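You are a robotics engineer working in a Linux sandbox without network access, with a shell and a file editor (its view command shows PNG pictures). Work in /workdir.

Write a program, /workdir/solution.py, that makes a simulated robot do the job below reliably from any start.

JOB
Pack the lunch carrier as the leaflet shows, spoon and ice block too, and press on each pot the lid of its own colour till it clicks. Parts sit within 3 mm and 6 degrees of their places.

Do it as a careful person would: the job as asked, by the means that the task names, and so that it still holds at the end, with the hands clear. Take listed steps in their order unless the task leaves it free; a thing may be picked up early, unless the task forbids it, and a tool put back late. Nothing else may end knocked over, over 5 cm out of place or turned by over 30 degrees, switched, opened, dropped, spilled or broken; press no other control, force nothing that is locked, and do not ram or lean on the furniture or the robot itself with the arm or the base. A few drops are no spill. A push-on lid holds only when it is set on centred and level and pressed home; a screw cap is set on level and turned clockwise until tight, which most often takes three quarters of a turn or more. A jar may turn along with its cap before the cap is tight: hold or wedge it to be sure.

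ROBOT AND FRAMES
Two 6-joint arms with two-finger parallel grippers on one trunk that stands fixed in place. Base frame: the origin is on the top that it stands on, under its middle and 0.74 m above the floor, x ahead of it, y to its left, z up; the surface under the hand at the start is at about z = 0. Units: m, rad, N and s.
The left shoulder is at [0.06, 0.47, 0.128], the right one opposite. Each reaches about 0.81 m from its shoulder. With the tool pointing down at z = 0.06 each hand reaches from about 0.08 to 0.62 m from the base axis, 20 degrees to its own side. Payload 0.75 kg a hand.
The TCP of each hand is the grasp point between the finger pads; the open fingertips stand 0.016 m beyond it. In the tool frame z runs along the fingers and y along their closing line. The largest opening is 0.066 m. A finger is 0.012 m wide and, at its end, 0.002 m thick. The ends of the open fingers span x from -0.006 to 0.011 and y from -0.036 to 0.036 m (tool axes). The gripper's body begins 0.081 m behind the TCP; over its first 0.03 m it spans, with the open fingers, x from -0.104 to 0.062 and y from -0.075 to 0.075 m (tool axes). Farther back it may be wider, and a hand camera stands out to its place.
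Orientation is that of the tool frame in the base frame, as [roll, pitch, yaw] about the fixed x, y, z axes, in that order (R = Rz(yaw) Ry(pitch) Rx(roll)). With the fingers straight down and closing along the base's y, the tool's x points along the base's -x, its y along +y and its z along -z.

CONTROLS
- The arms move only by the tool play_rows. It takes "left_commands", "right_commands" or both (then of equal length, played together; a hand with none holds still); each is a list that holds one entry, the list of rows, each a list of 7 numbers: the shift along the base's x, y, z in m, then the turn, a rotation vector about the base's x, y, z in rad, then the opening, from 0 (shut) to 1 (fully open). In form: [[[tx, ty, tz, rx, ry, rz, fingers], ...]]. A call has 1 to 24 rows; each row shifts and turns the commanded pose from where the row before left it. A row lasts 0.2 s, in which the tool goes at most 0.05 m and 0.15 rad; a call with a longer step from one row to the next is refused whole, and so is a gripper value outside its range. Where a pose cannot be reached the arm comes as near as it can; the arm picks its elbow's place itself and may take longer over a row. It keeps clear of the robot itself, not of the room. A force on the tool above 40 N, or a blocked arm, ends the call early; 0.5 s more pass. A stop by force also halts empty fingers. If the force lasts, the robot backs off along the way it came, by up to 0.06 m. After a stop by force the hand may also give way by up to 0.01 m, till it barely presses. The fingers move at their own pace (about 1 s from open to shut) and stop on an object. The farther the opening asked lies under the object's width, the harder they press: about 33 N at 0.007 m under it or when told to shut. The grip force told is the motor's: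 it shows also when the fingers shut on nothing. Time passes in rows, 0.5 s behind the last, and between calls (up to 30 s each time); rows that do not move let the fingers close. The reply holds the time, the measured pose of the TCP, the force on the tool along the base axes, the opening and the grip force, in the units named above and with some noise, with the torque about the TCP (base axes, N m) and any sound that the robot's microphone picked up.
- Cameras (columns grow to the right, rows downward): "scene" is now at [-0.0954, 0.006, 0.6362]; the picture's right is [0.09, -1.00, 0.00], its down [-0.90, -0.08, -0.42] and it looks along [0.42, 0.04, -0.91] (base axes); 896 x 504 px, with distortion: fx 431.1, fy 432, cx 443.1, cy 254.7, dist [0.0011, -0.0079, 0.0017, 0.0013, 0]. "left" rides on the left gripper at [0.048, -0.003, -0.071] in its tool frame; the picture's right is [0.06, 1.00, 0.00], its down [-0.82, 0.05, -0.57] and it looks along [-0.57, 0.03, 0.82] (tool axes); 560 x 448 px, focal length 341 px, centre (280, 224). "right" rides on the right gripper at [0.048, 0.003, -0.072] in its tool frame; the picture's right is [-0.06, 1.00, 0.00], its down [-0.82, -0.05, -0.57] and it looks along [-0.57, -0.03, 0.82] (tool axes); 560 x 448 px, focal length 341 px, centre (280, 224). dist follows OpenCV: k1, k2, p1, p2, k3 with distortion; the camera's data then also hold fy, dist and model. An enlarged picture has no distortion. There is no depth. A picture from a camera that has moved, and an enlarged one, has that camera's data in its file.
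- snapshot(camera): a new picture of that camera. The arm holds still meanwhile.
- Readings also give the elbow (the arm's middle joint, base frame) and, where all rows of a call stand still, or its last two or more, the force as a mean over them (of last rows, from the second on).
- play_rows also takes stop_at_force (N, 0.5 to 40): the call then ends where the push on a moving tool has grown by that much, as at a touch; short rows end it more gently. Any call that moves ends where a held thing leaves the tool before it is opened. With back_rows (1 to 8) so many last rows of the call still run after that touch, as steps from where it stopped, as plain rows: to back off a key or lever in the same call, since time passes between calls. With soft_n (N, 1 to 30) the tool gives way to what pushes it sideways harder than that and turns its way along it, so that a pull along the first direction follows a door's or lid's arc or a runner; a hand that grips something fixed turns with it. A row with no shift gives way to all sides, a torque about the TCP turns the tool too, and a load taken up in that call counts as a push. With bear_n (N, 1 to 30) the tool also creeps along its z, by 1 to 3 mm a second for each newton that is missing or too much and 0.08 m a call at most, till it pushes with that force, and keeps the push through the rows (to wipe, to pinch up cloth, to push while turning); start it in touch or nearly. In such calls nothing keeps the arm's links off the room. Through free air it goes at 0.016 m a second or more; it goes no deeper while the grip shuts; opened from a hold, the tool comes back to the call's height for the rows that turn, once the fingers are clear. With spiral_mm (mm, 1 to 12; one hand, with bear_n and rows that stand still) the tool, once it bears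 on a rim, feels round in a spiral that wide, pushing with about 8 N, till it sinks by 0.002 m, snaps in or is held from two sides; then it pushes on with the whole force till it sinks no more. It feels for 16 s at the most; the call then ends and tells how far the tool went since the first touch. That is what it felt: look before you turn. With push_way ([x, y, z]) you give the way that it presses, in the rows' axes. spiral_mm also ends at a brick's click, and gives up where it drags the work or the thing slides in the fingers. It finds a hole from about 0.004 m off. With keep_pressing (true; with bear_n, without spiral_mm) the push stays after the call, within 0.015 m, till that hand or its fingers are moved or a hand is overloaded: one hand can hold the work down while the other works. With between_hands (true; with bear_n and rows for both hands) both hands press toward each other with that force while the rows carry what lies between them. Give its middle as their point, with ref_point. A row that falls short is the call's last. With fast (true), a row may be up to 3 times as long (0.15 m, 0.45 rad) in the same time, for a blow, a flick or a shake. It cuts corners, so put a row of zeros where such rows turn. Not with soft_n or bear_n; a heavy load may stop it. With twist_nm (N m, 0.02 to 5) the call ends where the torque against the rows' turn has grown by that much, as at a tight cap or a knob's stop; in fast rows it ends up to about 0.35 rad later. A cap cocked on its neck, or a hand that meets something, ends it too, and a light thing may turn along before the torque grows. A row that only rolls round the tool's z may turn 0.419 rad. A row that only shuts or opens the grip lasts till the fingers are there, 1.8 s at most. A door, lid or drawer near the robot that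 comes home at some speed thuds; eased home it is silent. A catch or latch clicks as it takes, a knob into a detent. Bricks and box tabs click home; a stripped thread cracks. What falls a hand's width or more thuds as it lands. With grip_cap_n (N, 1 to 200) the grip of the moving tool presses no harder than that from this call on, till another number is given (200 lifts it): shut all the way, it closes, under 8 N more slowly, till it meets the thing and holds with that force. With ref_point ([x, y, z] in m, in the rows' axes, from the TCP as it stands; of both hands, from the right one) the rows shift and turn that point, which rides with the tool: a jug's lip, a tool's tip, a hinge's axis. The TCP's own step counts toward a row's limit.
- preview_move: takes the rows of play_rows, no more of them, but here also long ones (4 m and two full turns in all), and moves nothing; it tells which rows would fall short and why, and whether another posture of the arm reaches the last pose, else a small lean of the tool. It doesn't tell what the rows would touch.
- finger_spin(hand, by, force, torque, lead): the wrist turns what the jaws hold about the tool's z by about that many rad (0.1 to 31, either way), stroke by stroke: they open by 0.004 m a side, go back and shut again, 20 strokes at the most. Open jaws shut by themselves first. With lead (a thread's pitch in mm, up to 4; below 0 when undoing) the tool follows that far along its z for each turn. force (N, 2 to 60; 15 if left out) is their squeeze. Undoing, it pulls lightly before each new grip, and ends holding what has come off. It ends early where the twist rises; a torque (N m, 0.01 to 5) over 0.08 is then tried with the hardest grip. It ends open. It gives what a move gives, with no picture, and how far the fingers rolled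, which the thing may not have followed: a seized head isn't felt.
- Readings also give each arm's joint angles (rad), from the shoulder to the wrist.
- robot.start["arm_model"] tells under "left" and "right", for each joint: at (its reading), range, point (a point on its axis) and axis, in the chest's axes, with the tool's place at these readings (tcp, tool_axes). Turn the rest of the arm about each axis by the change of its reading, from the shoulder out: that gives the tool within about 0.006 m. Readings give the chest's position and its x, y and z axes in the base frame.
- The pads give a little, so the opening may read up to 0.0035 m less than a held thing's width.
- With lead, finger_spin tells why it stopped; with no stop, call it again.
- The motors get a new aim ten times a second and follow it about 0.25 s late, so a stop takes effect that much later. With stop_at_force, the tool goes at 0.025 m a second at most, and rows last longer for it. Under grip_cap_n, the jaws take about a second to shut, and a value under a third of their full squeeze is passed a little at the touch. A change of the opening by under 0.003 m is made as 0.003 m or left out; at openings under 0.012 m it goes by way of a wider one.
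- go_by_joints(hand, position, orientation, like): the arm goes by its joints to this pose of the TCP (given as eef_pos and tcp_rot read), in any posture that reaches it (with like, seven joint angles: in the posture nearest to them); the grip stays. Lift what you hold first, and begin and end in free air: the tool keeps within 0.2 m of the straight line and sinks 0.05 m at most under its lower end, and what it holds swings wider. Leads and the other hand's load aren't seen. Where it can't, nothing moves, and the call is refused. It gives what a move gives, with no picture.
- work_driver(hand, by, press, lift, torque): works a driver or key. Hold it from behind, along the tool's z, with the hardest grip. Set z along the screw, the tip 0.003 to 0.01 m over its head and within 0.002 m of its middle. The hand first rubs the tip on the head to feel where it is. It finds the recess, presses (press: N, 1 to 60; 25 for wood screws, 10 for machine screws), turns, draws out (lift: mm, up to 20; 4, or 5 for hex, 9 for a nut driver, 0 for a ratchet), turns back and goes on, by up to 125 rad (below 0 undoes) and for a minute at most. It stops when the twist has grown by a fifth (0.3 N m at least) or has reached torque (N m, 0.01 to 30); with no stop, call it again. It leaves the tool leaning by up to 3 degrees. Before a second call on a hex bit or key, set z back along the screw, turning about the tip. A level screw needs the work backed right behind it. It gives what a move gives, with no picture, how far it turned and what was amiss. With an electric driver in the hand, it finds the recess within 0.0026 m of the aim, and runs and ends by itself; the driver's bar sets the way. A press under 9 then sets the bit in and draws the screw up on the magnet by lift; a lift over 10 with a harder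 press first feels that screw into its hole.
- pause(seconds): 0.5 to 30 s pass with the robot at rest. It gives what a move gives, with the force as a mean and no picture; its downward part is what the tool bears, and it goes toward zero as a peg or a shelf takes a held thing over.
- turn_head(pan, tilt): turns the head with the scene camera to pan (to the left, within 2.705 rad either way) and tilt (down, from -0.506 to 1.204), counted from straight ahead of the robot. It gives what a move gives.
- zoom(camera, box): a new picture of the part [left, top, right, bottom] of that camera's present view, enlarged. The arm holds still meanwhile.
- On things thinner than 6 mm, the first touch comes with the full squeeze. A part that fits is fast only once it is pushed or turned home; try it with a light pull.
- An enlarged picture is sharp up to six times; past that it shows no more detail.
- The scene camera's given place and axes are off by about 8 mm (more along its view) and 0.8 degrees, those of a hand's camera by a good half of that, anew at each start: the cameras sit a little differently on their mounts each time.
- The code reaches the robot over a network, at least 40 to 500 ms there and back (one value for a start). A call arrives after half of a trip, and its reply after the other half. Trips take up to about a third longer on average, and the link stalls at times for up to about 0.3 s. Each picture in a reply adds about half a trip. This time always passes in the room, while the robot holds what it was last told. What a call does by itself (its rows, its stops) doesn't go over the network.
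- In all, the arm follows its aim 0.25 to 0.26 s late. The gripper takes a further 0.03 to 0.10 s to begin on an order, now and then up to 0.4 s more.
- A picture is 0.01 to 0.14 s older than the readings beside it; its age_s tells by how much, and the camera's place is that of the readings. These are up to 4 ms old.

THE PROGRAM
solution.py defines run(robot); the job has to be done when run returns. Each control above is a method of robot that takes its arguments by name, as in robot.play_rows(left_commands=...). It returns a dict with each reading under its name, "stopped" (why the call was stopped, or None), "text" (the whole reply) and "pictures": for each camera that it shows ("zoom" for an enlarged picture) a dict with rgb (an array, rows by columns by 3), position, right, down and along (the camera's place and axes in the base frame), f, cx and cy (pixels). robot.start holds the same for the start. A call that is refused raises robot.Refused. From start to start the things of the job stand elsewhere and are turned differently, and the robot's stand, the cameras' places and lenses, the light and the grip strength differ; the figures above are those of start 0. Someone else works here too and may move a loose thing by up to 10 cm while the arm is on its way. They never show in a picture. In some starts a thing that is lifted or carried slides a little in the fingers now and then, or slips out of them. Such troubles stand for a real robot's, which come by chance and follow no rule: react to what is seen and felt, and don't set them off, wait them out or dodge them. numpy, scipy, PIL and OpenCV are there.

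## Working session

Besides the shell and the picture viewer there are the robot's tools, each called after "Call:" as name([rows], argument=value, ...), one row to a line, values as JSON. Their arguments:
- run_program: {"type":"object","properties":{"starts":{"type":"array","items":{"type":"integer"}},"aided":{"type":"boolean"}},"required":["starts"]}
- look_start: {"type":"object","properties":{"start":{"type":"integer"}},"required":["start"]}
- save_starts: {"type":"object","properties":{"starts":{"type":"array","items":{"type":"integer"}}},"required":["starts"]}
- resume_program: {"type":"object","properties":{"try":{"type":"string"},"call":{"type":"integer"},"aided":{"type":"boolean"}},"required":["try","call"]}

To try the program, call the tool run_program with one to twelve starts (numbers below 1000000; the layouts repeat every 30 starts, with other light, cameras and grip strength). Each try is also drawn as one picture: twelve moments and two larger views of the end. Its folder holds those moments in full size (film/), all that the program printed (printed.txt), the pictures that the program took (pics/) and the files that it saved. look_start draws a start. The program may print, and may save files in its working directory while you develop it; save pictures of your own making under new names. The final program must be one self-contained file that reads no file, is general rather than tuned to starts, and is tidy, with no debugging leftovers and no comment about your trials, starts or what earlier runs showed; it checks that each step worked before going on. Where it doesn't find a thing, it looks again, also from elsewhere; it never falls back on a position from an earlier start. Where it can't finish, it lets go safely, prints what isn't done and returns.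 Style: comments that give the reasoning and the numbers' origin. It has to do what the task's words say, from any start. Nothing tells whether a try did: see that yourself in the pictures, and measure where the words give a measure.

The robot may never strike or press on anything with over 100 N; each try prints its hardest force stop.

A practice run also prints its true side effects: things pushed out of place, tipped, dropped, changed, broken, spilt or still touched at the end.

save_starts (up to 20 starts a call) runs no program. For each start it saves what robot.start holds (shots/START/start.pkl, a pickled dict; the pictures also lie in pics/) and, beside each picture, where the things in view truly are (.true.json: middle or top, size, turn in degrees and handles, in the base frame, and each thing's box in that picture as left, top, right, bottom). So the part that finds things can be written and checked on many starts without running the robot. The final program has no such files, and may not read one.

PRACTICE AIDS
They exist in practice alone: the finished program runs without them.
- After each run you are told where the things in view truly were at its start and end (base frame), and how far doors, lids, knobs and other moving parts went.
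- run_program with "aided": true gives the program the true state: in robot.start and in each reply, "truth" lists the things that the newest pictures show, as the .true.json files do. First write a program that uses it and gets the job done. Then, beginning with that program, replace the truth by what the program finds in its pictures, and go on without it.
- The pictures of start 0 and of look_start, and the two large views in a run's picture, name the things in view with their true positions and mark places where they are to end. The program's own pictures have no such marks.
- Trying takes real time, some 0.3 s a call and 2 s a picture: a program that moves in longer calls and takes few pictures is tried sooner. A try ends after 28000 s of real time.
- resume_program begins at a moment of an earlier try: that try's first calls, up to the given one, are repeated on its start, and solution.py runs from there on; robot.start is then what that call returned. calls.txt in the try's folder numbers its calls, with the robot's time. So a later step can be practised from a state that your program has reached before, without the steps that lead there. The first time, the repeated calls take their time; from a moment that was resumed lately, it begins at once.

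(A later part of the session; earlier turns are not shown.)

View /workdir/dev/a.png

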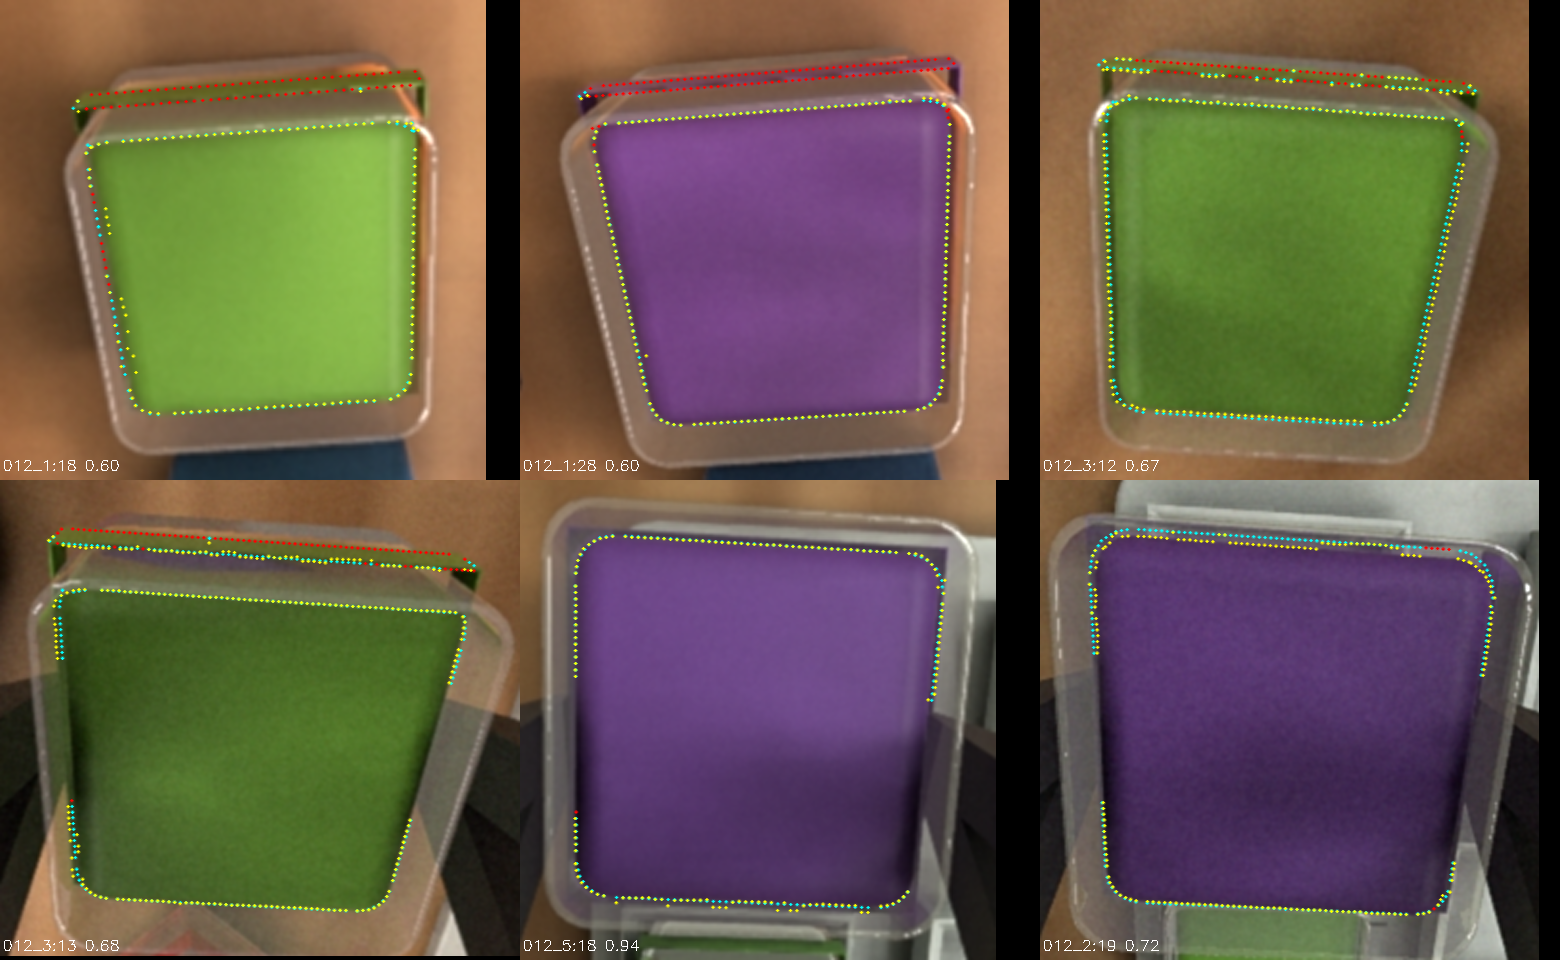

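```bash
cd /workdir; ls -la src dev; wc -l src/*; cat src/p0_geom.py src/p1_shapes.py
```

```text
dev:
total 22344
drwxr-xr-x 2 agent agent    4096 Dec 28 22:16 .
drwxr-xr-x 8 agent agent    4096 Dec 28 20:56 ..
-rw-r--r-- 1 agent agent 1473988 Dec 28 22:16 a.png
-rw-r--r-- 1 agent agent 2496981 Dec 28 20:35 b.png
-rw-r--r-- 1 agent agent     550 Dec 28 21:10 build.py
-rw-r--r-- 1 agent agent     881 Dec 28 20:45 cal0.pkl
-rw-r--r-- 1 agent agent    3397 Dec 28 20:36 car0.py
-rw-r--r-- 1 agent agent  276821 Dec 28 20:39 car1.pkl
-rw-r--r-- 1 agent agent    2493 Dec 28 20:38 car1.py
-rw-r--r-- 1 agent agent    1599 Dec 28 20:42 col0.py
-rw-r--r-- 1 agent agent    1620 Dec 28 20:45 cr0.py
-rw-r--r-- 1 agent agent     817 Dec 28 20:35 data.py
-rw-r--r-- 1 agent agent    3940 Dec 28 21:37 devtail.py
-rw-r--r-- 1 agent agent     365 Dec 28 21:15 ed.py
-rw-r--r-- 1 agent agent    1830 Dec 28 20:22 explib.py
-rw-r--r-- 1 agent agent    3643 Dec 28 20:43 fing0.py
-rw-r--r-- 1 agent agent     737 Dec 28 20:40 fr0.py
-rw-r--r-- 1 agent agent     756 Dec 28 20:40 fr1.py
-rw-r--r-- 1 agent agent    1258 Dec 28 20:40 kin.py
-rw-r--r-- 1 agent agent    2387 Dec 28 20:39 kin0.py
-rw-r--r-- 1 agent agent    2299 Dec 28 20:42 kin1.py
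-rw-r--r-- 1 agent agent    1087 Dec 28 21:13 lag.py
-rw-r--r-- 1 agent agent    1491 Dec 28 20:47 leaf0.py
-rw-r--r-- 1 agent agent     895 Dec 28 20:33 mont.py
-rw-r--r-- 1 agent agent    1957 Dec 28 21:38 off.py
-rw-r--r-- 1 agent agent    6776 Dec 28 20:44 parts0.py
-rw-r--r-- 1 agent agent     541 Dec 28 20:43 pot0.py
-rw-r--r-- 1 agent agent     859 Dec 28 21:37 replay.py
-rw-r--r-- 1 agent agent     865 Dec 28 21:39 resume.py
-rw-r--r-- 1 agent agent     871 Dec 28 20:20 s2.py
-rw-r--r-- 1 agent agent     733 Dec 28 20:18 sheet.py
-rw-r--r-- 1 agent agent 3449244 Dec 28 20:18 sheet0.png
-rw-r--r-- 1 agent agent 3677947 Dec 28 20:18 sheet1.png
-rw-r--r-- 1 agent agent 3925060 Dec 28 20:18 sheet2.png
-rw-r--r-- 1 agent agent 3449060 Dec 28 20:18 sheet3.png
-rw-r--r-- 1 agent agent 3882741 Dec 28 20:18 sheet4.png
-rw-r--r-- 1 agent agent    1407 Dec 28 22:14 show.py
-rw-r--r-- 1 agent agent    1216 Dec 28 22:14 show2.py
-rw-r--r-- 1 agent agent   73674 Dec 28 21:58 sol.py
-rw-r--r-- 1 agent agent    1064 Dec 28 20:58 t1.py
-rw-r--r-- 1 agent agent    2382 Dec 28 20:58 t_find.py
-rw-r--r-- 1 agent agent    2828 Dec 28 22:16 t_log.py
-rw-r--r-- 1 agent agent    1528 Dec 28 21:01 t_plan.py
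-rw-r--r-- 1 agent agent    3405 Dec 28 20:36 v0.py
-rw-r--r-- 1 agent agent     602 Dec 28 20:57 viz.py
-rw-r--r-- 1 agent agent     162 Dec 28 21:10 x1.py
-rw-r--r-- 1 agent agent    1596 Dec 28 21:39 x2.py

src:
total 96
drwxr-xr-x 2 agent agent  4096 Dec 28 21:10 .
drwxr-xr-x 8 agent agent  4096 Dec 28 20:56 ..
-rw-r--r-- 1 agent agent  4898 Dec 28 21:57 p0_geom.py
-rw-r--r-- 1 agent agent  6112 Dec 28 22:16 p1_shapes.py
-rw-r--r-- 1 agent agent 11797 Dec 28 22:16 p2_vision.py
-rw-r--r-- 1 agent agent  4013 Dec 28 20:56 p3_belief.py
-rw-r--r-- 1 agent agent  4785 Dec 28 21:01 p4_find.py
-rw-r--r-- 1 agent agent 10950 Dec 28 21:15 p5_plan.py
-rw-r--r-- 1 agent agent  5702 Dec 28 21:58 p6_arm.py
-rw-r--r-- 1 agent agent 27644 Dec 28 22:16 p7_job.py
  149 src/p0_geom.py
  112 src/p1_shapes.py
  216 src/p2_vision.py
   83 src/p3_belief.py
   89 src/p4_find.py
  212 src/p5_plan.py
  119 src/p6_arm.py
  518 src/p7_job.py
 1498 total
"""Pack the lunch carrier as its leaflet shows: pots, their lids, the spoon and the ice block.

The arms' readings are off by millimetres and degrees, while a pot has about 1 mm of play in its
well. So everything is measured in pictures: outlines of known shapes are fitted to the edges seen.
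The fits to the carrier and to the fingers also feed a Kalman filter that learns each arm's errors.
Units are m, rad and N. A pose is a 4 x 4 matrix, in the base frame unless its name says otherwise.
"""
from collections import namedtuple
from copy import copy
from itertools import product

import cv2
import numpy as np


class Trouble(Exception):
    """A step did not work out; it may be tried again after a fresh look."""


# ---------------------------------------------------------------- poses

def pose(R=np.eye(3), p=(0, 0, 0)):
    T = np.eye(4)
    T[:3, :3], T[:3, 3] = R, p
    return T


def inv(T):
    return pose(T[:3, :3].T, -T[:3, :3].T @ T[:3, 3])


def apply(T, points):
    return np.asarray(points) @ T[:3, :3].T + T[:3, 3]


def rx(a):
    c, s = np.cos(a), np.sin(a)
    return np.array([[1, 0, 0], [0, c, -s], [0, s, c]])


def ry(a):
    c, s = np.cos(a), np.sin(a)
    return np.array([[c, 0, s], [0, 1, 0], [-s, 0, c]])


def rz(a):
    c, s = np.cos(a), np.sin(a)
    return np.array([[c, -s, 0], [s, c, 0], [0, 0, 1]])


def flat(x, y, yaw=0.0, z=0.0):
    """Pose of something that stands level."""
    return pose(rz(yaw), (x, y, z))


def raised(T, dz):
    return flat(0, 0, 0, dz) @ T


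def yaw_of(T):
    return np.arctan2(T[1, 0], T[0, 0])


def lean_of(T):
    return np.arccos(np.clip(T[2, 2], -1, 1))


def wrap(a, period=2 * np.pi):
    return (a + period / 2) % period - period / 2


def rotvec(R):
    axis = np.array([R[2, 1] - R[1, 2], R[0, 2] - R[2, 0], R[1, 0] - R[0, 1]]) / 2
    sine, cosine = np.linalg.norm(axis), (np.trace(R) - 1) / 2
    if sine > 1e-6:
        return axis * np.arctan2(sine, cosine) / sine
    return axis if cosine > 0 else cv2.Rodrigues(R.copy())[0].ravel()


def twist(x):
    """Pose from a shift and a rotation vector."""
    return pose(cv2.Rodrigues(np.array(x[3:], float))[0], x[:3])


def untwist(T):
    return np.r_[T[:3, 3], rotvec(T[:3, :3])]


def spread(shift, turn):
    """Covariance of a twist from standard deviations (one for all axes, or one per axis)."""
    return np.diag(np.r_[np.ones(3) * shift, np.ones(3) * turn] ** 2)


# ---------------------------------------------------------------- the arms' kinematics

# Link lengths and joint ranges are those of robot.start["arm_model"]. The six angles used here
# are waist, shoulder, elbow, forearm roll, wrist pitch and spin.
SIDE = {'left': 1, 'right': -1}
UPPER_ARM, ELBOW_BEND, FOREARM, WRIST_TO_TCP = np.hypot(0.3, 0.06), np.arctan2(0.06, 0.3), 0.3, 0.1997
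JOINT_LOW = np.array([-3.05, -1.81, 0.2, -3.05, 0.0, -3.05])    # the elbow is straight at 0.2
JOINT_HIGH = np.array([3.05, 1.22, 3.10, 3.05, 2.19, 3.05])
TOOL_DOWN = np.diag([-1.0, 1.0, -1.0])
FINGERTIP = np.array([0.0035, 0.0, 0.0165])     # middle of the fingers' ends, tool frame
FULL_OPENING = 0.066
# Nominal camera poses in the tool frame; the true ones are learnt from the fingers' outlines.
HAND_CAMERA = {'left': twist([0.0476, -0.0028, -0.0713, -0.4902, -0.4619, 1.4595]),
               'right': twist([0.0474, 0.0028, -0.0718, -0.4692, -0.4980, 1.5745])}


def shoulder(hand):
    return np.array([0.06, 0.47 * SIDE[hand], 0.128])


def links(hand, q):
    """Elbow, wrist and tool pose at these joint angles."""
    waist = rz(q[0])
    elbow = shoulder(hand) + waist @ ry(q[1] + ELBOW_BEND)[:, 2] * UPPER_ARM
    forearm = waist @ ry(q[1] + q[2])
    wrist = elbow + forearm[:, 2] * FOREARM
    R = forearm @ rz(q[3]) @ ry(q[4]) @ rz(q[5])
    return elbow, wrist, pose(R, wrist + R[:, 2] * WRIST_TO_TCP)


def forward(hand, q):
    return links(hand, q)[2]


def inverse(hand, T):
    """Joint angles, elbow up, for a tool pose; out of reach the elbow comes out straight."""
    d = T[:3, 3] - T[:3, 2] * WRIST_TO_TCP - shoulder(hand)
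    span = np.linalg.norm(d)
    waist, slope = np.arctan2(d[1], d[0]), np.arctan2(np.hypot(d[0], d[1]), d[2])
    above = np.arccos(min(1, (UPPER_ARM ** 2 + span ** 2 - FOREARM ** 2) / (2 * UPPER_ARM * span)))
    below = np.arccos(min(1, (FOREARM ** 2 + span ** 2 - UPPER_ARM ** 2) / (2 * FOREARM * span)))
    lift = slope - above - ELBOW_BEND
    W = (rz(waist) @ ry(slope + below)).T @ T[:3, :3]
    return np.array([waist, lift, slope + below - lift, np.arctan2(W[1, 2], W[0, 2]),
                     np.arccos(np.clip(W[2, 2], -1, 1)), np.arctan2(W[2, 1], -W[2, 0])])


def tool_pose(position, heading, tilt=0.0):
    """Tool pointing down, its camera looking toward heading, the fingertips tilted that way."""
    return pose(rz(heading) @ ry(-tilt) @ TOOL_DOWN, position)


def heading_of(T):
    return np.arctan2(-T[0, 1], T[1, 1])


# ---------------------------------------------------------------- shapes

# All sizes were measured by fitting these shapes to close-up pictures. A shape's origin is the
# middle of its underside. An outline is that of a convex set of points; its cue tells what changes
# across it, `seen` which of its points can be seen from where, and `solid` which solid it lies on.
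Outline = namedtuple('Outline', 'points cue seen solid', defaults=(None, 0))
Box = namedtuple('Box', 'pose half')
Shape = namedtuple('Shape', 'outlines solids')


def box(hx, hy, z0, z1, x=0.0, y=0.0):
    return Box(flat(x, y, 0, (z0 + z1) / 2), np.array([hx, hy, (z1 - z0) / 2]))


def placed(T, solids):
    return [Box(T @ b.pose, b.half) for b in solids]


def ring(hx, hy, z, radius=0.0, x=0.0, y=0.0):
    """Points round a level rectangle with rounded corners."""
    arc = np.linspace(0, np.pi / 2, 5 if radius else 1)
    return np.array([[x + sx * (hx - radius) + radius * np.cos(a), y + sy * (hy - radius) + radius * np.sin(a), z]
                     for k, (sx, sy) in enumerate(((1, 1), (-1, 1), (-1, -1), (1, -1)))
                     for a in arc + k * np.pi / 2])


def block(hx, hy, z0, z1, radius, top_edge, bottom_edge):
    """Points of a block with rounded corners and edges."""
    rings = []
    for a in np.linspace(0, np.pi / 2, 4):
        for edge, z in ((top_edge, z1 - top_edge * (1 - np.sin(a))), (bottom_edge, z0 + bottom_edge * (1 - np.sin(a)))):
            inset = edge * (1 - np.cos(a))
            rings.append(ring(hx - inset, hy - inset, z, max(radius - inset, 0)))
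    return np.unique(np.vstack(rings), axis=0)


def through(points, eye, z, half):
    """Whether the rays from the eye to the points pass through a square at height z."""
    crossing = eye + (points - eye) * ((z - eye[2]) / (points[:, 2] - eye[2]))[:, None]
    return (np.abs(crossing[:, :2]) < half).all(axis=1)


def pot_shape():
    """A clear pot shows full colour only in the food, seen through its mouth, and in its band."""
    food, mouth, band = 0.0363, 0.0439, 0.02516
    outlines = [Outline(block(0.02374, 0.02374, 0.02, food, 0.005, 0.0046, 0.0046), 'colour',
                        lambda X, eye: through(X, eye, mouth, 0.0241) & (X[:, 2] > 0.03)),
                Outline(ring(0.0243, 0.0243, mouth, 0.0062), 'colour', lambda X, eye: through(X, eye, food - 0.003, 0.0234))]
    for side in range(4):
        R = rz(side * np.pi / 2)
        face = np.array([[band, y, z] for y in (-band, band) for z in (0.01976, 0.0286)]) @ R.T
        outlines.append(Outline(face, 'colour', lambda X, eye, normal=R[:, 0]:
                                (eye - X) @ normal > 0.1 * np.linalg.norm(eye - X, axis=1)))
    return Shape(outlines, [box(0.025, 0.025, 0, 0.044)])


def finger_shape(width):
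    """Both fingers as the hand's camera sees them, in the tool frame."""
    finger = np.array([[0.0145, 0.0153, -0.014], [0.0085, 0.0002, 0.0176],
                       [-0.0015, -0.0001, 0.0168], [-0.0129, 0.0031, -0.014]]) + [0, width / 2, 0]
    return Shape([Outline(finger * [1, side, 1], 'finger', lambda X, eye: X[:, 2] > -0.0139) for side in (1, -1)], [])


# The carrier's x runs to the right and its y upward in the leaflet's view from above.
PLATE_TOP, RIM_TOP = 0.0105, 0.0258
WELLS = [(-0.08, 0.061), (0.0, 0.061), (0.08, 0.061), (-0.08, -0.019), (0.0, -0.019), (0.08, -0.019)]
ICE_WELL = 5
SPOON_SEAT = flat(0.0195, -0.083, 0, 0.0185)    # handle's middle in the two cradles, bowl toward -x


def carrier_shape(filled=()):
    outlines = [Outline(block(0.125, 0.102, 0, PLATE_TOP, 0.018, 0.0022, 0.0022), 'plate')]
    solids = [box(0.125, 0.102, 0, PLATE_TOP)]
    for k, (x, y) in enumerate(WELLS):
        hy = 0.017 if k == ICE_WELL else 0.03
        outlines.append(Outline(ring(0.03, hy, RIM_TOP, 0, x, y), 'rim', None, len(solids)))
        if k not in filled:
            # The foot of the chamfer shows as an edge only on walls that face the eye.
            def facing(X, eye, middle=np.array([x, y]), half=np.array([0.026, hy - 0.004])):
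                outward = np.trunc((X[:, :2] - middle) / half * 1.001)
                return ((eye - X)[:, :2] * outward).sum(axis=1) < 0.7 * (eye - X)[:, 2]
            outlines.append(Outline(ring(0.026, hy - 0.004, 0.0234, 0, x, y), 'hole', facing, len(solids)))
        solids.append(box(0.03, hy, PLATE_TOP, RIM_TOP, x, y))
    cradles = [box(0.004, 0.012, PLATE_TOP, 0.027, -0.012, -0.083), box(0.0113, 0.012, PLATE_TOP, 0.027, 0.0593, -0.083)]
    return Shape(outlines, solids + cradles)


SHAPES = {
    'pot': pot_shape(),
    'lid': Shape([Outline(block(0.0279, 0.0279, 0, 0.0134, 0.0009, 0.0019, 0.0001), 'colour')],
                 [box(0.028, 0.028, 0, 0.0134)]),
    'ice block': Shape([Outline(block(0.0248, 0.012, 0, 0.0596, 0.0027, 0.0024, 0.0024), 'colour')],
                       [box(0.025, 0.012, 0, 0.064)]),
    # The spoon's origin is under the middle of its handle; neck and bowl are white and lie toward -x.
    'spoon': Shape([Outline(block(0.045, 0.00705, 0, 0.012, 0.0037, 0.004, 0.004), 'colour')],
                   [box(0.045, 0.007, 0, 0.012), box(0.026, 0.012, 0, 0.012, -0.071)]),
}
SYMMETRY = {'pot': 4, 'lid': 4, 'ice block': 2, 'spoon': 1}

# The leaflet is a 0.42 x 0.3 m board that leans back; its origin is the middle of its lower edge.
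BOARD = pose(rx(np.radians(60.4)), (0, 0, 0.004))
LEAFLET = Shape([Outline(apply(BOARD, ring(0.21, 0.15, 0, 0, 0, 0.15)), 'plate', lambda X, eye: X[:, 2] < 0.08)],
                [Box(BOARD @ flat(0, 0.15, 0, -0.005), np.array([0.21, 0.15, 0.005])), box(0.21, 0.085, 0, 0.02, 0, 0.11)])
# Where its view from above shows the five pots, on the board, in the order of WELLS.
PLAN = [(0.1218, 0.0858), (0.1508, 0.0858), (0.1799, 0.0858), (0.1218, 0.0566), (0.1508, 0.0566)]

# Hue and the half-width of its range (degrees), wide enough for the cameras' colour casts.
HUES = {'red': (1, 10), 'orange': (26, 10), 'yellow': (51, 11), 'green': (98, 24),
        'purple': (276, 30), 'blue': (207, 18), 'pink': (343, 13)}
POT_COLOURS = ('red', 'orange', 'yellow', 'green', 'purple')
```

```bash
cd /workdir; cat src/p2_vision.py src/p3_belief.py
```

```text
# ---------------------------------------------------------------- fitting shapes to pictures

class View:
    """A picture without distortion, and what in it is hidden by the robot."""

    def __init__(self, camera, picture, width=None):
        self.camera, self.f = camera, picture['f']
        self.centre = np.array([picture['cx'], picture['cy']]) - 0.5
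        rgb = picture['rgb']
        if 'dist' in picture:
            lens = np.array([[self.f, 0, picture['cx']], [0, picture['fy'], picture['cy']], [0, 0, 1]])
            ideal = lens.copy()
            ideal[1, 1] = self.f
            rgb = cv2.undistort(rgb, lens, np.array(picture['dist']), None, ideal)
        self.rgb = cv2.GaussianBlur(rgb.astype(np.float32), (0, 0), 0.7)
        self.size = np.array(rgb.shape[1::-1])
        U, _, V = np.linalg.svd(np.array([picture['right'], picture['down'], picture['along']]).T)
        self.read_pose, self.width = pose(U @ V, picture['position']), width
        # The robot is near black and without colour; shaded purple is as dark, but coloured.
        top = self.rgb.max(axis=2)
        robot = (top < 50) & (top - self.rgb.min(axis=2) < 14)
        self.hidden = cv2.dilate(cv2.morphologyEx(robot.astype(np.uint8), cv2.MORPH_OPEN, np.ones((5, 5))), np.ones((9, 9)))

    def hide_fingers(self, mount):
        """Lit fingers are not black enough to be told by that. They widen on out of the picture."""
        for finger in finger_shape(self.width).outlines:
            corners = self.pixels(apply(inv(mount), finger.points))
            corners[[0, 3]] += 8 * (corners[[0, 3]] - corners[[1, 2]])
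            cv2.fillConvexPoly(self.hidden, np.int32(corners), 1)
            cv2.polylines(self.hidden, [np.int32(corners)], True, 1, 9)

    def without(self, solids):
        """The same view with all lines of sight to these boxes (camera's frame) left out."""
        view = copy(self)
        view.hidden = self.hidden.copy()
        for solid in solids:
            points = apply(solid.pose, list(product((-1, 1), repeat=3)) * (solid.half + 0.0015))
            if points[:, 2].min() > 0.01:
                cv2.fillConvexPoly(view.hidden, cv2.convexHull(np.int32(self.pixels(points))), 1)
        return view

    def pixels(self, points):
        """Pixels of points given in the camera's frame."""
        return points[..., :2] / np.maximum(points[..., 2:], 1e-3) * self.f + self.centre

    def clear(self, pixels, border=4):
        """Whether these pixels lie in the picture and are not covered by the robot."""
        inside = ((pixels > border) & (pixels < self.size - 1 - border)).all(axis=-1)
        column, row = np.moveaxis(np.clip(pixels, 0, self.size - 1).astype(int), -1, 0)
        return inside & (self.hidden[row, column] == 0)

    def sample(self, pixels, image=None):
        grid = np.float32(pixels).reshape(-1, pixels.shape[-2], 2)
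        values = cv2.remap(self.rgb if image is None else image, grid, None, cv2.INTER_LINEAR, borderMode=cv2.BORDER_REPLICATE)
        return values.reshape(pixels.shape[:-1] + values.shape[2:])

    def on_plane(self, camera_pose, pixel, z):
        ray = camera_pose[:3, :3] @ np.r_[(pixel - self.centre) / self.f, 1]
        return camera_pose[:3, 3] + ray * (z - camera_pose[2, 3]) / min(ray[2], -1e-3)


def tint(rgb, colour):
    """Saturation where the hue is that of this colour; damped in the dark, where hue is noise."""
    hsv = cv2.cvtColor(rgb, cv2.COLOR_RGB2HSV)
    hue, width = HUES[colour]
    return hsv[..., 1] * hsv[..., 2] / (hsv[..., 2] + 12) * np.clip(3 - 2 * np.abs(wrap(hsv[..., 0] - hue, 360)) / width, 0, 1)


def greyness(rgb):
    """Near 0 on the carrier and the leaflet, below -0.25 on the wooden top."""
    return (rgb[..., 2] - rgb[..., 0]) / (rgb[..., 2] + rgb[..., 0] + 10)


def edge_offsets(view, pixels, normals, cue, reach):
    """How far along each outward normal the edge with this cue lies (pixels; nan where none)."""
    steps = np.arange(-reach - 3, reach + 4)
    line = pixels[:, None] + steps[:, None] * normals[:, None]
    aside = normals[:, None, ::-1] * [-1, 1]
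    rgb = (view.sample(line - aside) + view.sample(line) + view.sample(line + aside)) / 3
    usable = True
    if cue in HUES:
        # The tint tells which edge is meant, but it saturates early: the full colour locates it.
        level, least, plenty = tint(rgb, cue), 0.1, 0.3
        slope = np.linalg.norm(rgb[:, 3:-1] - rgb[:, 1:-3], axis=2)
        drop = level[:, 1:-5] - level[:, 5:-1]
    else:
        if cue == 'finger':
            level, least, plenty = -rgb.max(axis=2), 12, 40
            usable = level[:, :-6] > -100
        elif cue == 'plate':
            level, least, plenty = greyness(rgb), 0.033, 0.07
        else:
            level, least, plenty = np.log(rgb.mean(axis=2) + 5) * (1 if cue == 'rim' else -1), 0.035, 0.2
        slope = level[:, 1:-3] - level[:, 3:-1]
        drop = slope[:, 1:-1]
    if cue != 'finger':
        usable = view.clear(line[:, 3:-3], 0)
    peak = (slope[:, 1:-1] >= slope[:, :-2]) & (slope[:, 1:-1] >= slope[:, 2:]) & (drop > least) & usable
    merit = peak * np.minimum(drop, plenty) * np.exp(-(steps[3:-3] / reach) ** 2)
    rows, best = np.arange(len(pixels)), merit.argmax(axis=1)
    before, at, after = slope[rows, best], slope[rows, best + 1], slope[rows, best + 2]
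    offsets = best - reach + 0.5 * (before - after) / np.minimum(before - 2 * at + after, -1e-6)
    return np.where(merit[rows, best] > 0, offsets, np.nan)


def silhouette(view, points, spacing):
    """Evenly spaced points (camera frame) on the outline of a convex set, and outward normals."""
    ahead, behind = points[points[:, 2] > 0.02], points[points[:, 2] <= 0.02][:, None]
    cut = behind + (ahead - behind) * (0.02 - behind[..., 2:]) / (ahead - behind)[..., 2:]
    points = np.vstack([ahead, cut.reshape(-1, 3)])
    if len(points) < 3:
        return np.zeros((0, 3)), np.zeros((0, 2))
    hull = points[cv2.convexHull(np.float32(view.pixels(points)), returnPoints=False)[:, 0]]
    following = np.roll(hull, -1, axis=0)
    sides = view.pixels(following) - view.pixels(hull)
    lengths = np.linalg.norm(sides, axis=1) + 1e-9
    ends = np.cumsum(lengths)
    run = np.arange(spacing / 2, ends[-1], spacing)
    k = np.searchsorted(ends, run)
    left = ends[k] - run
    keep = (lengths[k] < 12) | ((left > 3) & (lengths[k] - left > 3))      # blur rounds sharp corners
    k, t = k[keep], (1 - left / lengths[k])[keep]
    t = t * hull[k, 2] / (t * hull[k, 2] + (1 - t) * following[k, 2])      # evenly spaced in the picture
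    return hull[k] + (following - hull)[k] * t[:, None], sides[k, ::-1] * [1, -1] / lengths[k, None]


def blocked(points, solid):
    """Whether a box lies between the camera and these points (all in the camera's frame)."""
    eye, rays = inv(solid.pose)[:3, 3], points @ solid.pose[:3, :3] + 1e-9
    a, b = (-solid.half - 0.001 - eye) / rays, (solid.half + 0.001 - eye) / rays
    enter, leave = np.minimum(a, b).max(axis=1), np.maximum(a, b).min(axis=1)
    return (enter < leave) & (leave > 0) & (enter < 1 - 0.003 / points[:, 2])


# A member is a shape of some colour at a pose within the group that is fitted as one.
Member = namedtuple('Member', 'shape colour pose', defaults=(None, np.eye(4)))
# pose: group in the camera's frame. share and count: of the outline points that should be seen,
# those found. info and pull: what the edges say about a twist of the pose, as normal equations.
Fit = namedtuple('Fit', 'pose share count info pull')
NO_FIT = Fit(np.eye(4), 0.0, 0, np.zeros((6, 6)), np.zeros(6))


def visible_outline(view, members, M, blockers):
    """Points (group's frame), normals and cues of all that should be seen of a group at pose M."""
    found, solids = [], []
    for member in members:
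        T = M @ member.pose
        back = inv(T)
        for outline in member.shape.outlines:
            points, normals = silhouette(view, apply(T, outline.points), 3 if outline.cue == 'colour' else 5)
            keep = view.clear(view.pixels(points)) | (outline.cue == 'finger')
            if outline.seen:
                keep[keep] = outline.seen(apply(back, points[keep]), back[:3, 3])
            cue = member.colour if outline.cue == 'colour' else outline.cue
            found.append((points[keep], normals[keep], np.full(keep.sum(), cue), np.full(keep.sum(), len(solids) + outline.solid)))
        solids += placed(T, member.shape.solids)
    points, normals, cues, owners = (np.concatenate(column) for column in zip(*found))
    keep = np.ones(len(points), bool)
    for k, solid in enumerate(solids + blockers):
        keep &= (owners == k) | ~blocked(points, solid)
    return apply(inv(M), points[keep]), normals[keep], cues[keep]


def edge_jacobian(view, M, points, normals):
    """Pixels that each outline point moves along its normal per unit twist of the pose."""
    seen = apply(M, points)
    way = np.c_[normals, -(normals * seen[:, :2]).sum(axis=1) / seen[:, 2]] * view.f / seen[:, 2:] @ M[:3, :3]
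    return np.c_[way, np.cross(points, way)]


def fit(view, members, expected, doubt, blockers=(), start=None):
    """Pose of a group from its edges, given where it is expected and the covariance of that.
    The search along the normals begins as wide as the doubt demands and then narrows."""
    M, stiffness, reach = expected if start is None else start, np.linalg.inv(doubt), None
    for _ in range(12):
        points, normals, cues = visible_outline(view, members, M, list(blockers))
        if len(points) < 8:
            return NO_FIT
        J = edge_jacobian(view, M, points, normals)
        last = reach == 3
        reach = int(np.clip(2 * np.sqrt(((J @ doubt) * J).sum(axis=1).mean()), 4, 45) if reach is None else max(3, reach * 0.65))
        pixels, offsets = view.pixels(apply(M, points)), np.zeros(len(points))
        for cue in set(cues):
            offsets[cues == cue] = edge_offsets(view, pixels[cues == cue], normals[cues == cue], cue, reach)
        due, found = len(points), np.isfinite(offsets)
        targets = (pixels + offsets[:, None] * normals)[found]
        points, normals, cues = points[found], normals[found], cues[found]
        # An edge is good to about half a pixel plus 0.15 mm of shape error, and as neighbouring
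        # points share their errors, many count for no more than about fifty.
        noise = 0.5 + 0.00015 * view.f / apply(M, points)[:, 2]
        for scale in (reach / 2, reach / 4, reach / 6):
            misses = ((targets - view.pixels(apply(M, points))) * normals).sum(axis=1)
            J = edge_jacobian(view, M, points, normals)
            weights = 1 / (np.maximum(noise, scale) ** 2 + misses ** 2) / (1 + due / 50)
            info, pull = J.T * weights @ J, J.T * weights @ misses
            step = np.linalg.solve(info + stiffness, pull - stiffness @ untwist(inv(expected) @ M))
            M = M @ twist(step)
        if last:
            break
    # A coloured part's shaded side fades into its shadow; but little else could pass for its edge.
    count = int((np.abs(misses - J @ step) < np.where(np.isin(cues, list(HUES)), 2.0, 1.2) * noise).sum())
    return Fit(M, count / due, count, info, pull - info @ step)


def best_fit(view, members, expected, doubt, blockers=(), tries=1, enough=0.8):
    """As fit, but if little is found, begun anew from poses scattered as the doubt allows."""
    scatter = np.random.default_rng(0).multivariate_normal(np.zeros(6), doubt, tries)
    best = fit(view, members, expected, doubt, blockers)
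    for shift in scatter[1:]:
        if best.share >= enough:
            break
        other = fit(view, members, expected, doubt, blockers, expected @ twist(shift))
        best = max(best, other, key=lambda f: f.count * f.share)
    return best


# ---------------------------------------------------------------- what is known of the robot's errors

class Calibration:
    """Kalman filter over the errors of both arms and all cameras, and the carrier's pose.

    An arm's error is six joint offsets and a shift of its foot; they explain what its camera sees
    to about 0.3 mm. The rest is a small twist of the tool that fades as the arm moves on.
    """
    SIZE = 21
    JOINTS, FOOT, MOUNT, LOCAL = slice(0, 6), slice(6, 9), slice(9, 15), slice(15, 21)
    SCENE, CARRIER = slice(42, 48), slice(48, 51)
    LOCAL_DOUBT = spread(0.0007, 0.004)

    def __init__(self):
        arm = np.r_[[0.03] * 6, [0.003] * 3, [0.004] * 3, [0.008] * 3, np.sqrt(np.diag(self.LOCAL_DOUBT))]
        self.x = np.zeros(51)
        self.P = np.diag(np.r_[arm, arm, [0.006, 0.006, 0.01], [0.012] * 3, [0.02] * 3] ** 2)

    def indices(self, hand):
        return np.arange(self.SIZE) + (0 if hand == 'left' else self.SIZE)

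    def true_tool(self, hand, q, x=None):
        """Where the tool truly is when its joints read q."""
        errors = (self.x if x is None else x)[self.indices(hand)]
        return pose(p=errors[self.FOOT]) @ forward(hand, q + errors[self.JOINTS]) @ twist(errors[self.LOCAL])

    def joints_for(self, hand, T):
        """What the joints must read for the tool truly to be at T."""
        errors = self.x[self.indices(hand)]
        return inverse(hand, pose(p=-errors[self.FOOT]) @ T @ inv(twist(errors[self.LOCAL]))) - errors[self.JOINTS]

    def mount(self, hand, x=None):
        return HAND_CAMERA[hand] @ twist((self.x if x is None else x)[self.indices(hand)][self.MOUNT])

    def camera(self, view, x=None):
        if view.camera == 'scene':
            return view.read_pose @ twist((self.x if x is None else x)[self.SCENE])
        q = inverse(view.camera, view.read_pose @ inv(HAND_CAMERA[view.camera]))
        return self.true_tool(view.camera, q, x) @ self.mount(view.camera, x)

    def carrier(self, x=None):
        return flat(*(self.x if x is None else x)[self.CARRIER])

    def reset_carrier(self, T, doubt):
        self.x[self.CARRIER] = T[0, 3], T[1, 3], yaw_of(T)
        self.P[self.CARRIER, :] = self.P[:, self.CARRIER] = 0
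        self.loosen_carrier(doubt)

    def loosen_carrier(self, doubt):
        self.P[self.CARRIER, self.CARRIER] += np.diag([doubt, doubt, doubt / 0.15]) ** 2

    def moved(self, hand, before, after):
        """The local error fades over some 0.15 m or 1 rad."""
        change = untwist(inv(before) @ after)
        kept = np.exp(-np.linalg.norm(change[:3]) / 0.15 - np.linalg.norm(change[3:]) - 0.02)
        local = self.indices(hand)[self.LOCAL]
        self.x[local] *= kept
        self.P[local, :] *= kept
        self.P[:, local] *= kept
        self.P[np.ix_(local, local)] += (1 - kept ** 2) * self.LOCAL_DOUBT

    def jacobian(self, relation, x):
        back = inv(relation(x))
        return np.array([untwist(back @ relation(x + 1e-6 * unit)) for unit in np.eye(len(x))]).T / 1e-6

    def expect(self, relation):
        """Pose and covariance of relation(x): some group's pose in some camera's frame."""
        J = self.jacobian(relation, self.x)
        return relation(self.x), J @ self.P @ J.T + spread(0.0003, 0.002)

    def learn(self, relation, found, free=0.0):
        """Iterated update from a fit. `free` is the covariance of the group's own pose, where that
        is not part of the state. No fit is trusted beyond 0.2 mm and 2 mrad."""
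        soften = np.linalg.inv(np.eye(6) + found.info @ (spread(0.0002, 0.002) + free))
        info, pull, x = soften @ found.info, soften @ found.pull, self.x
        for _ in range(3):
            J = self.jacobian(relation, x)
            gain = self.P @ J.T @ np.linalg.inv(np.eye(6) + info @ J @ self.P @ J.T)
            x = self.x + gain @ (pull - info @ (untwist(inv(found.pose) @ relation(x)) + J @ (self.x - x)))
        P = self.P - gain @ info @ J @ self.P
        self.x, self.P = x, (P + P.T) / 2
```

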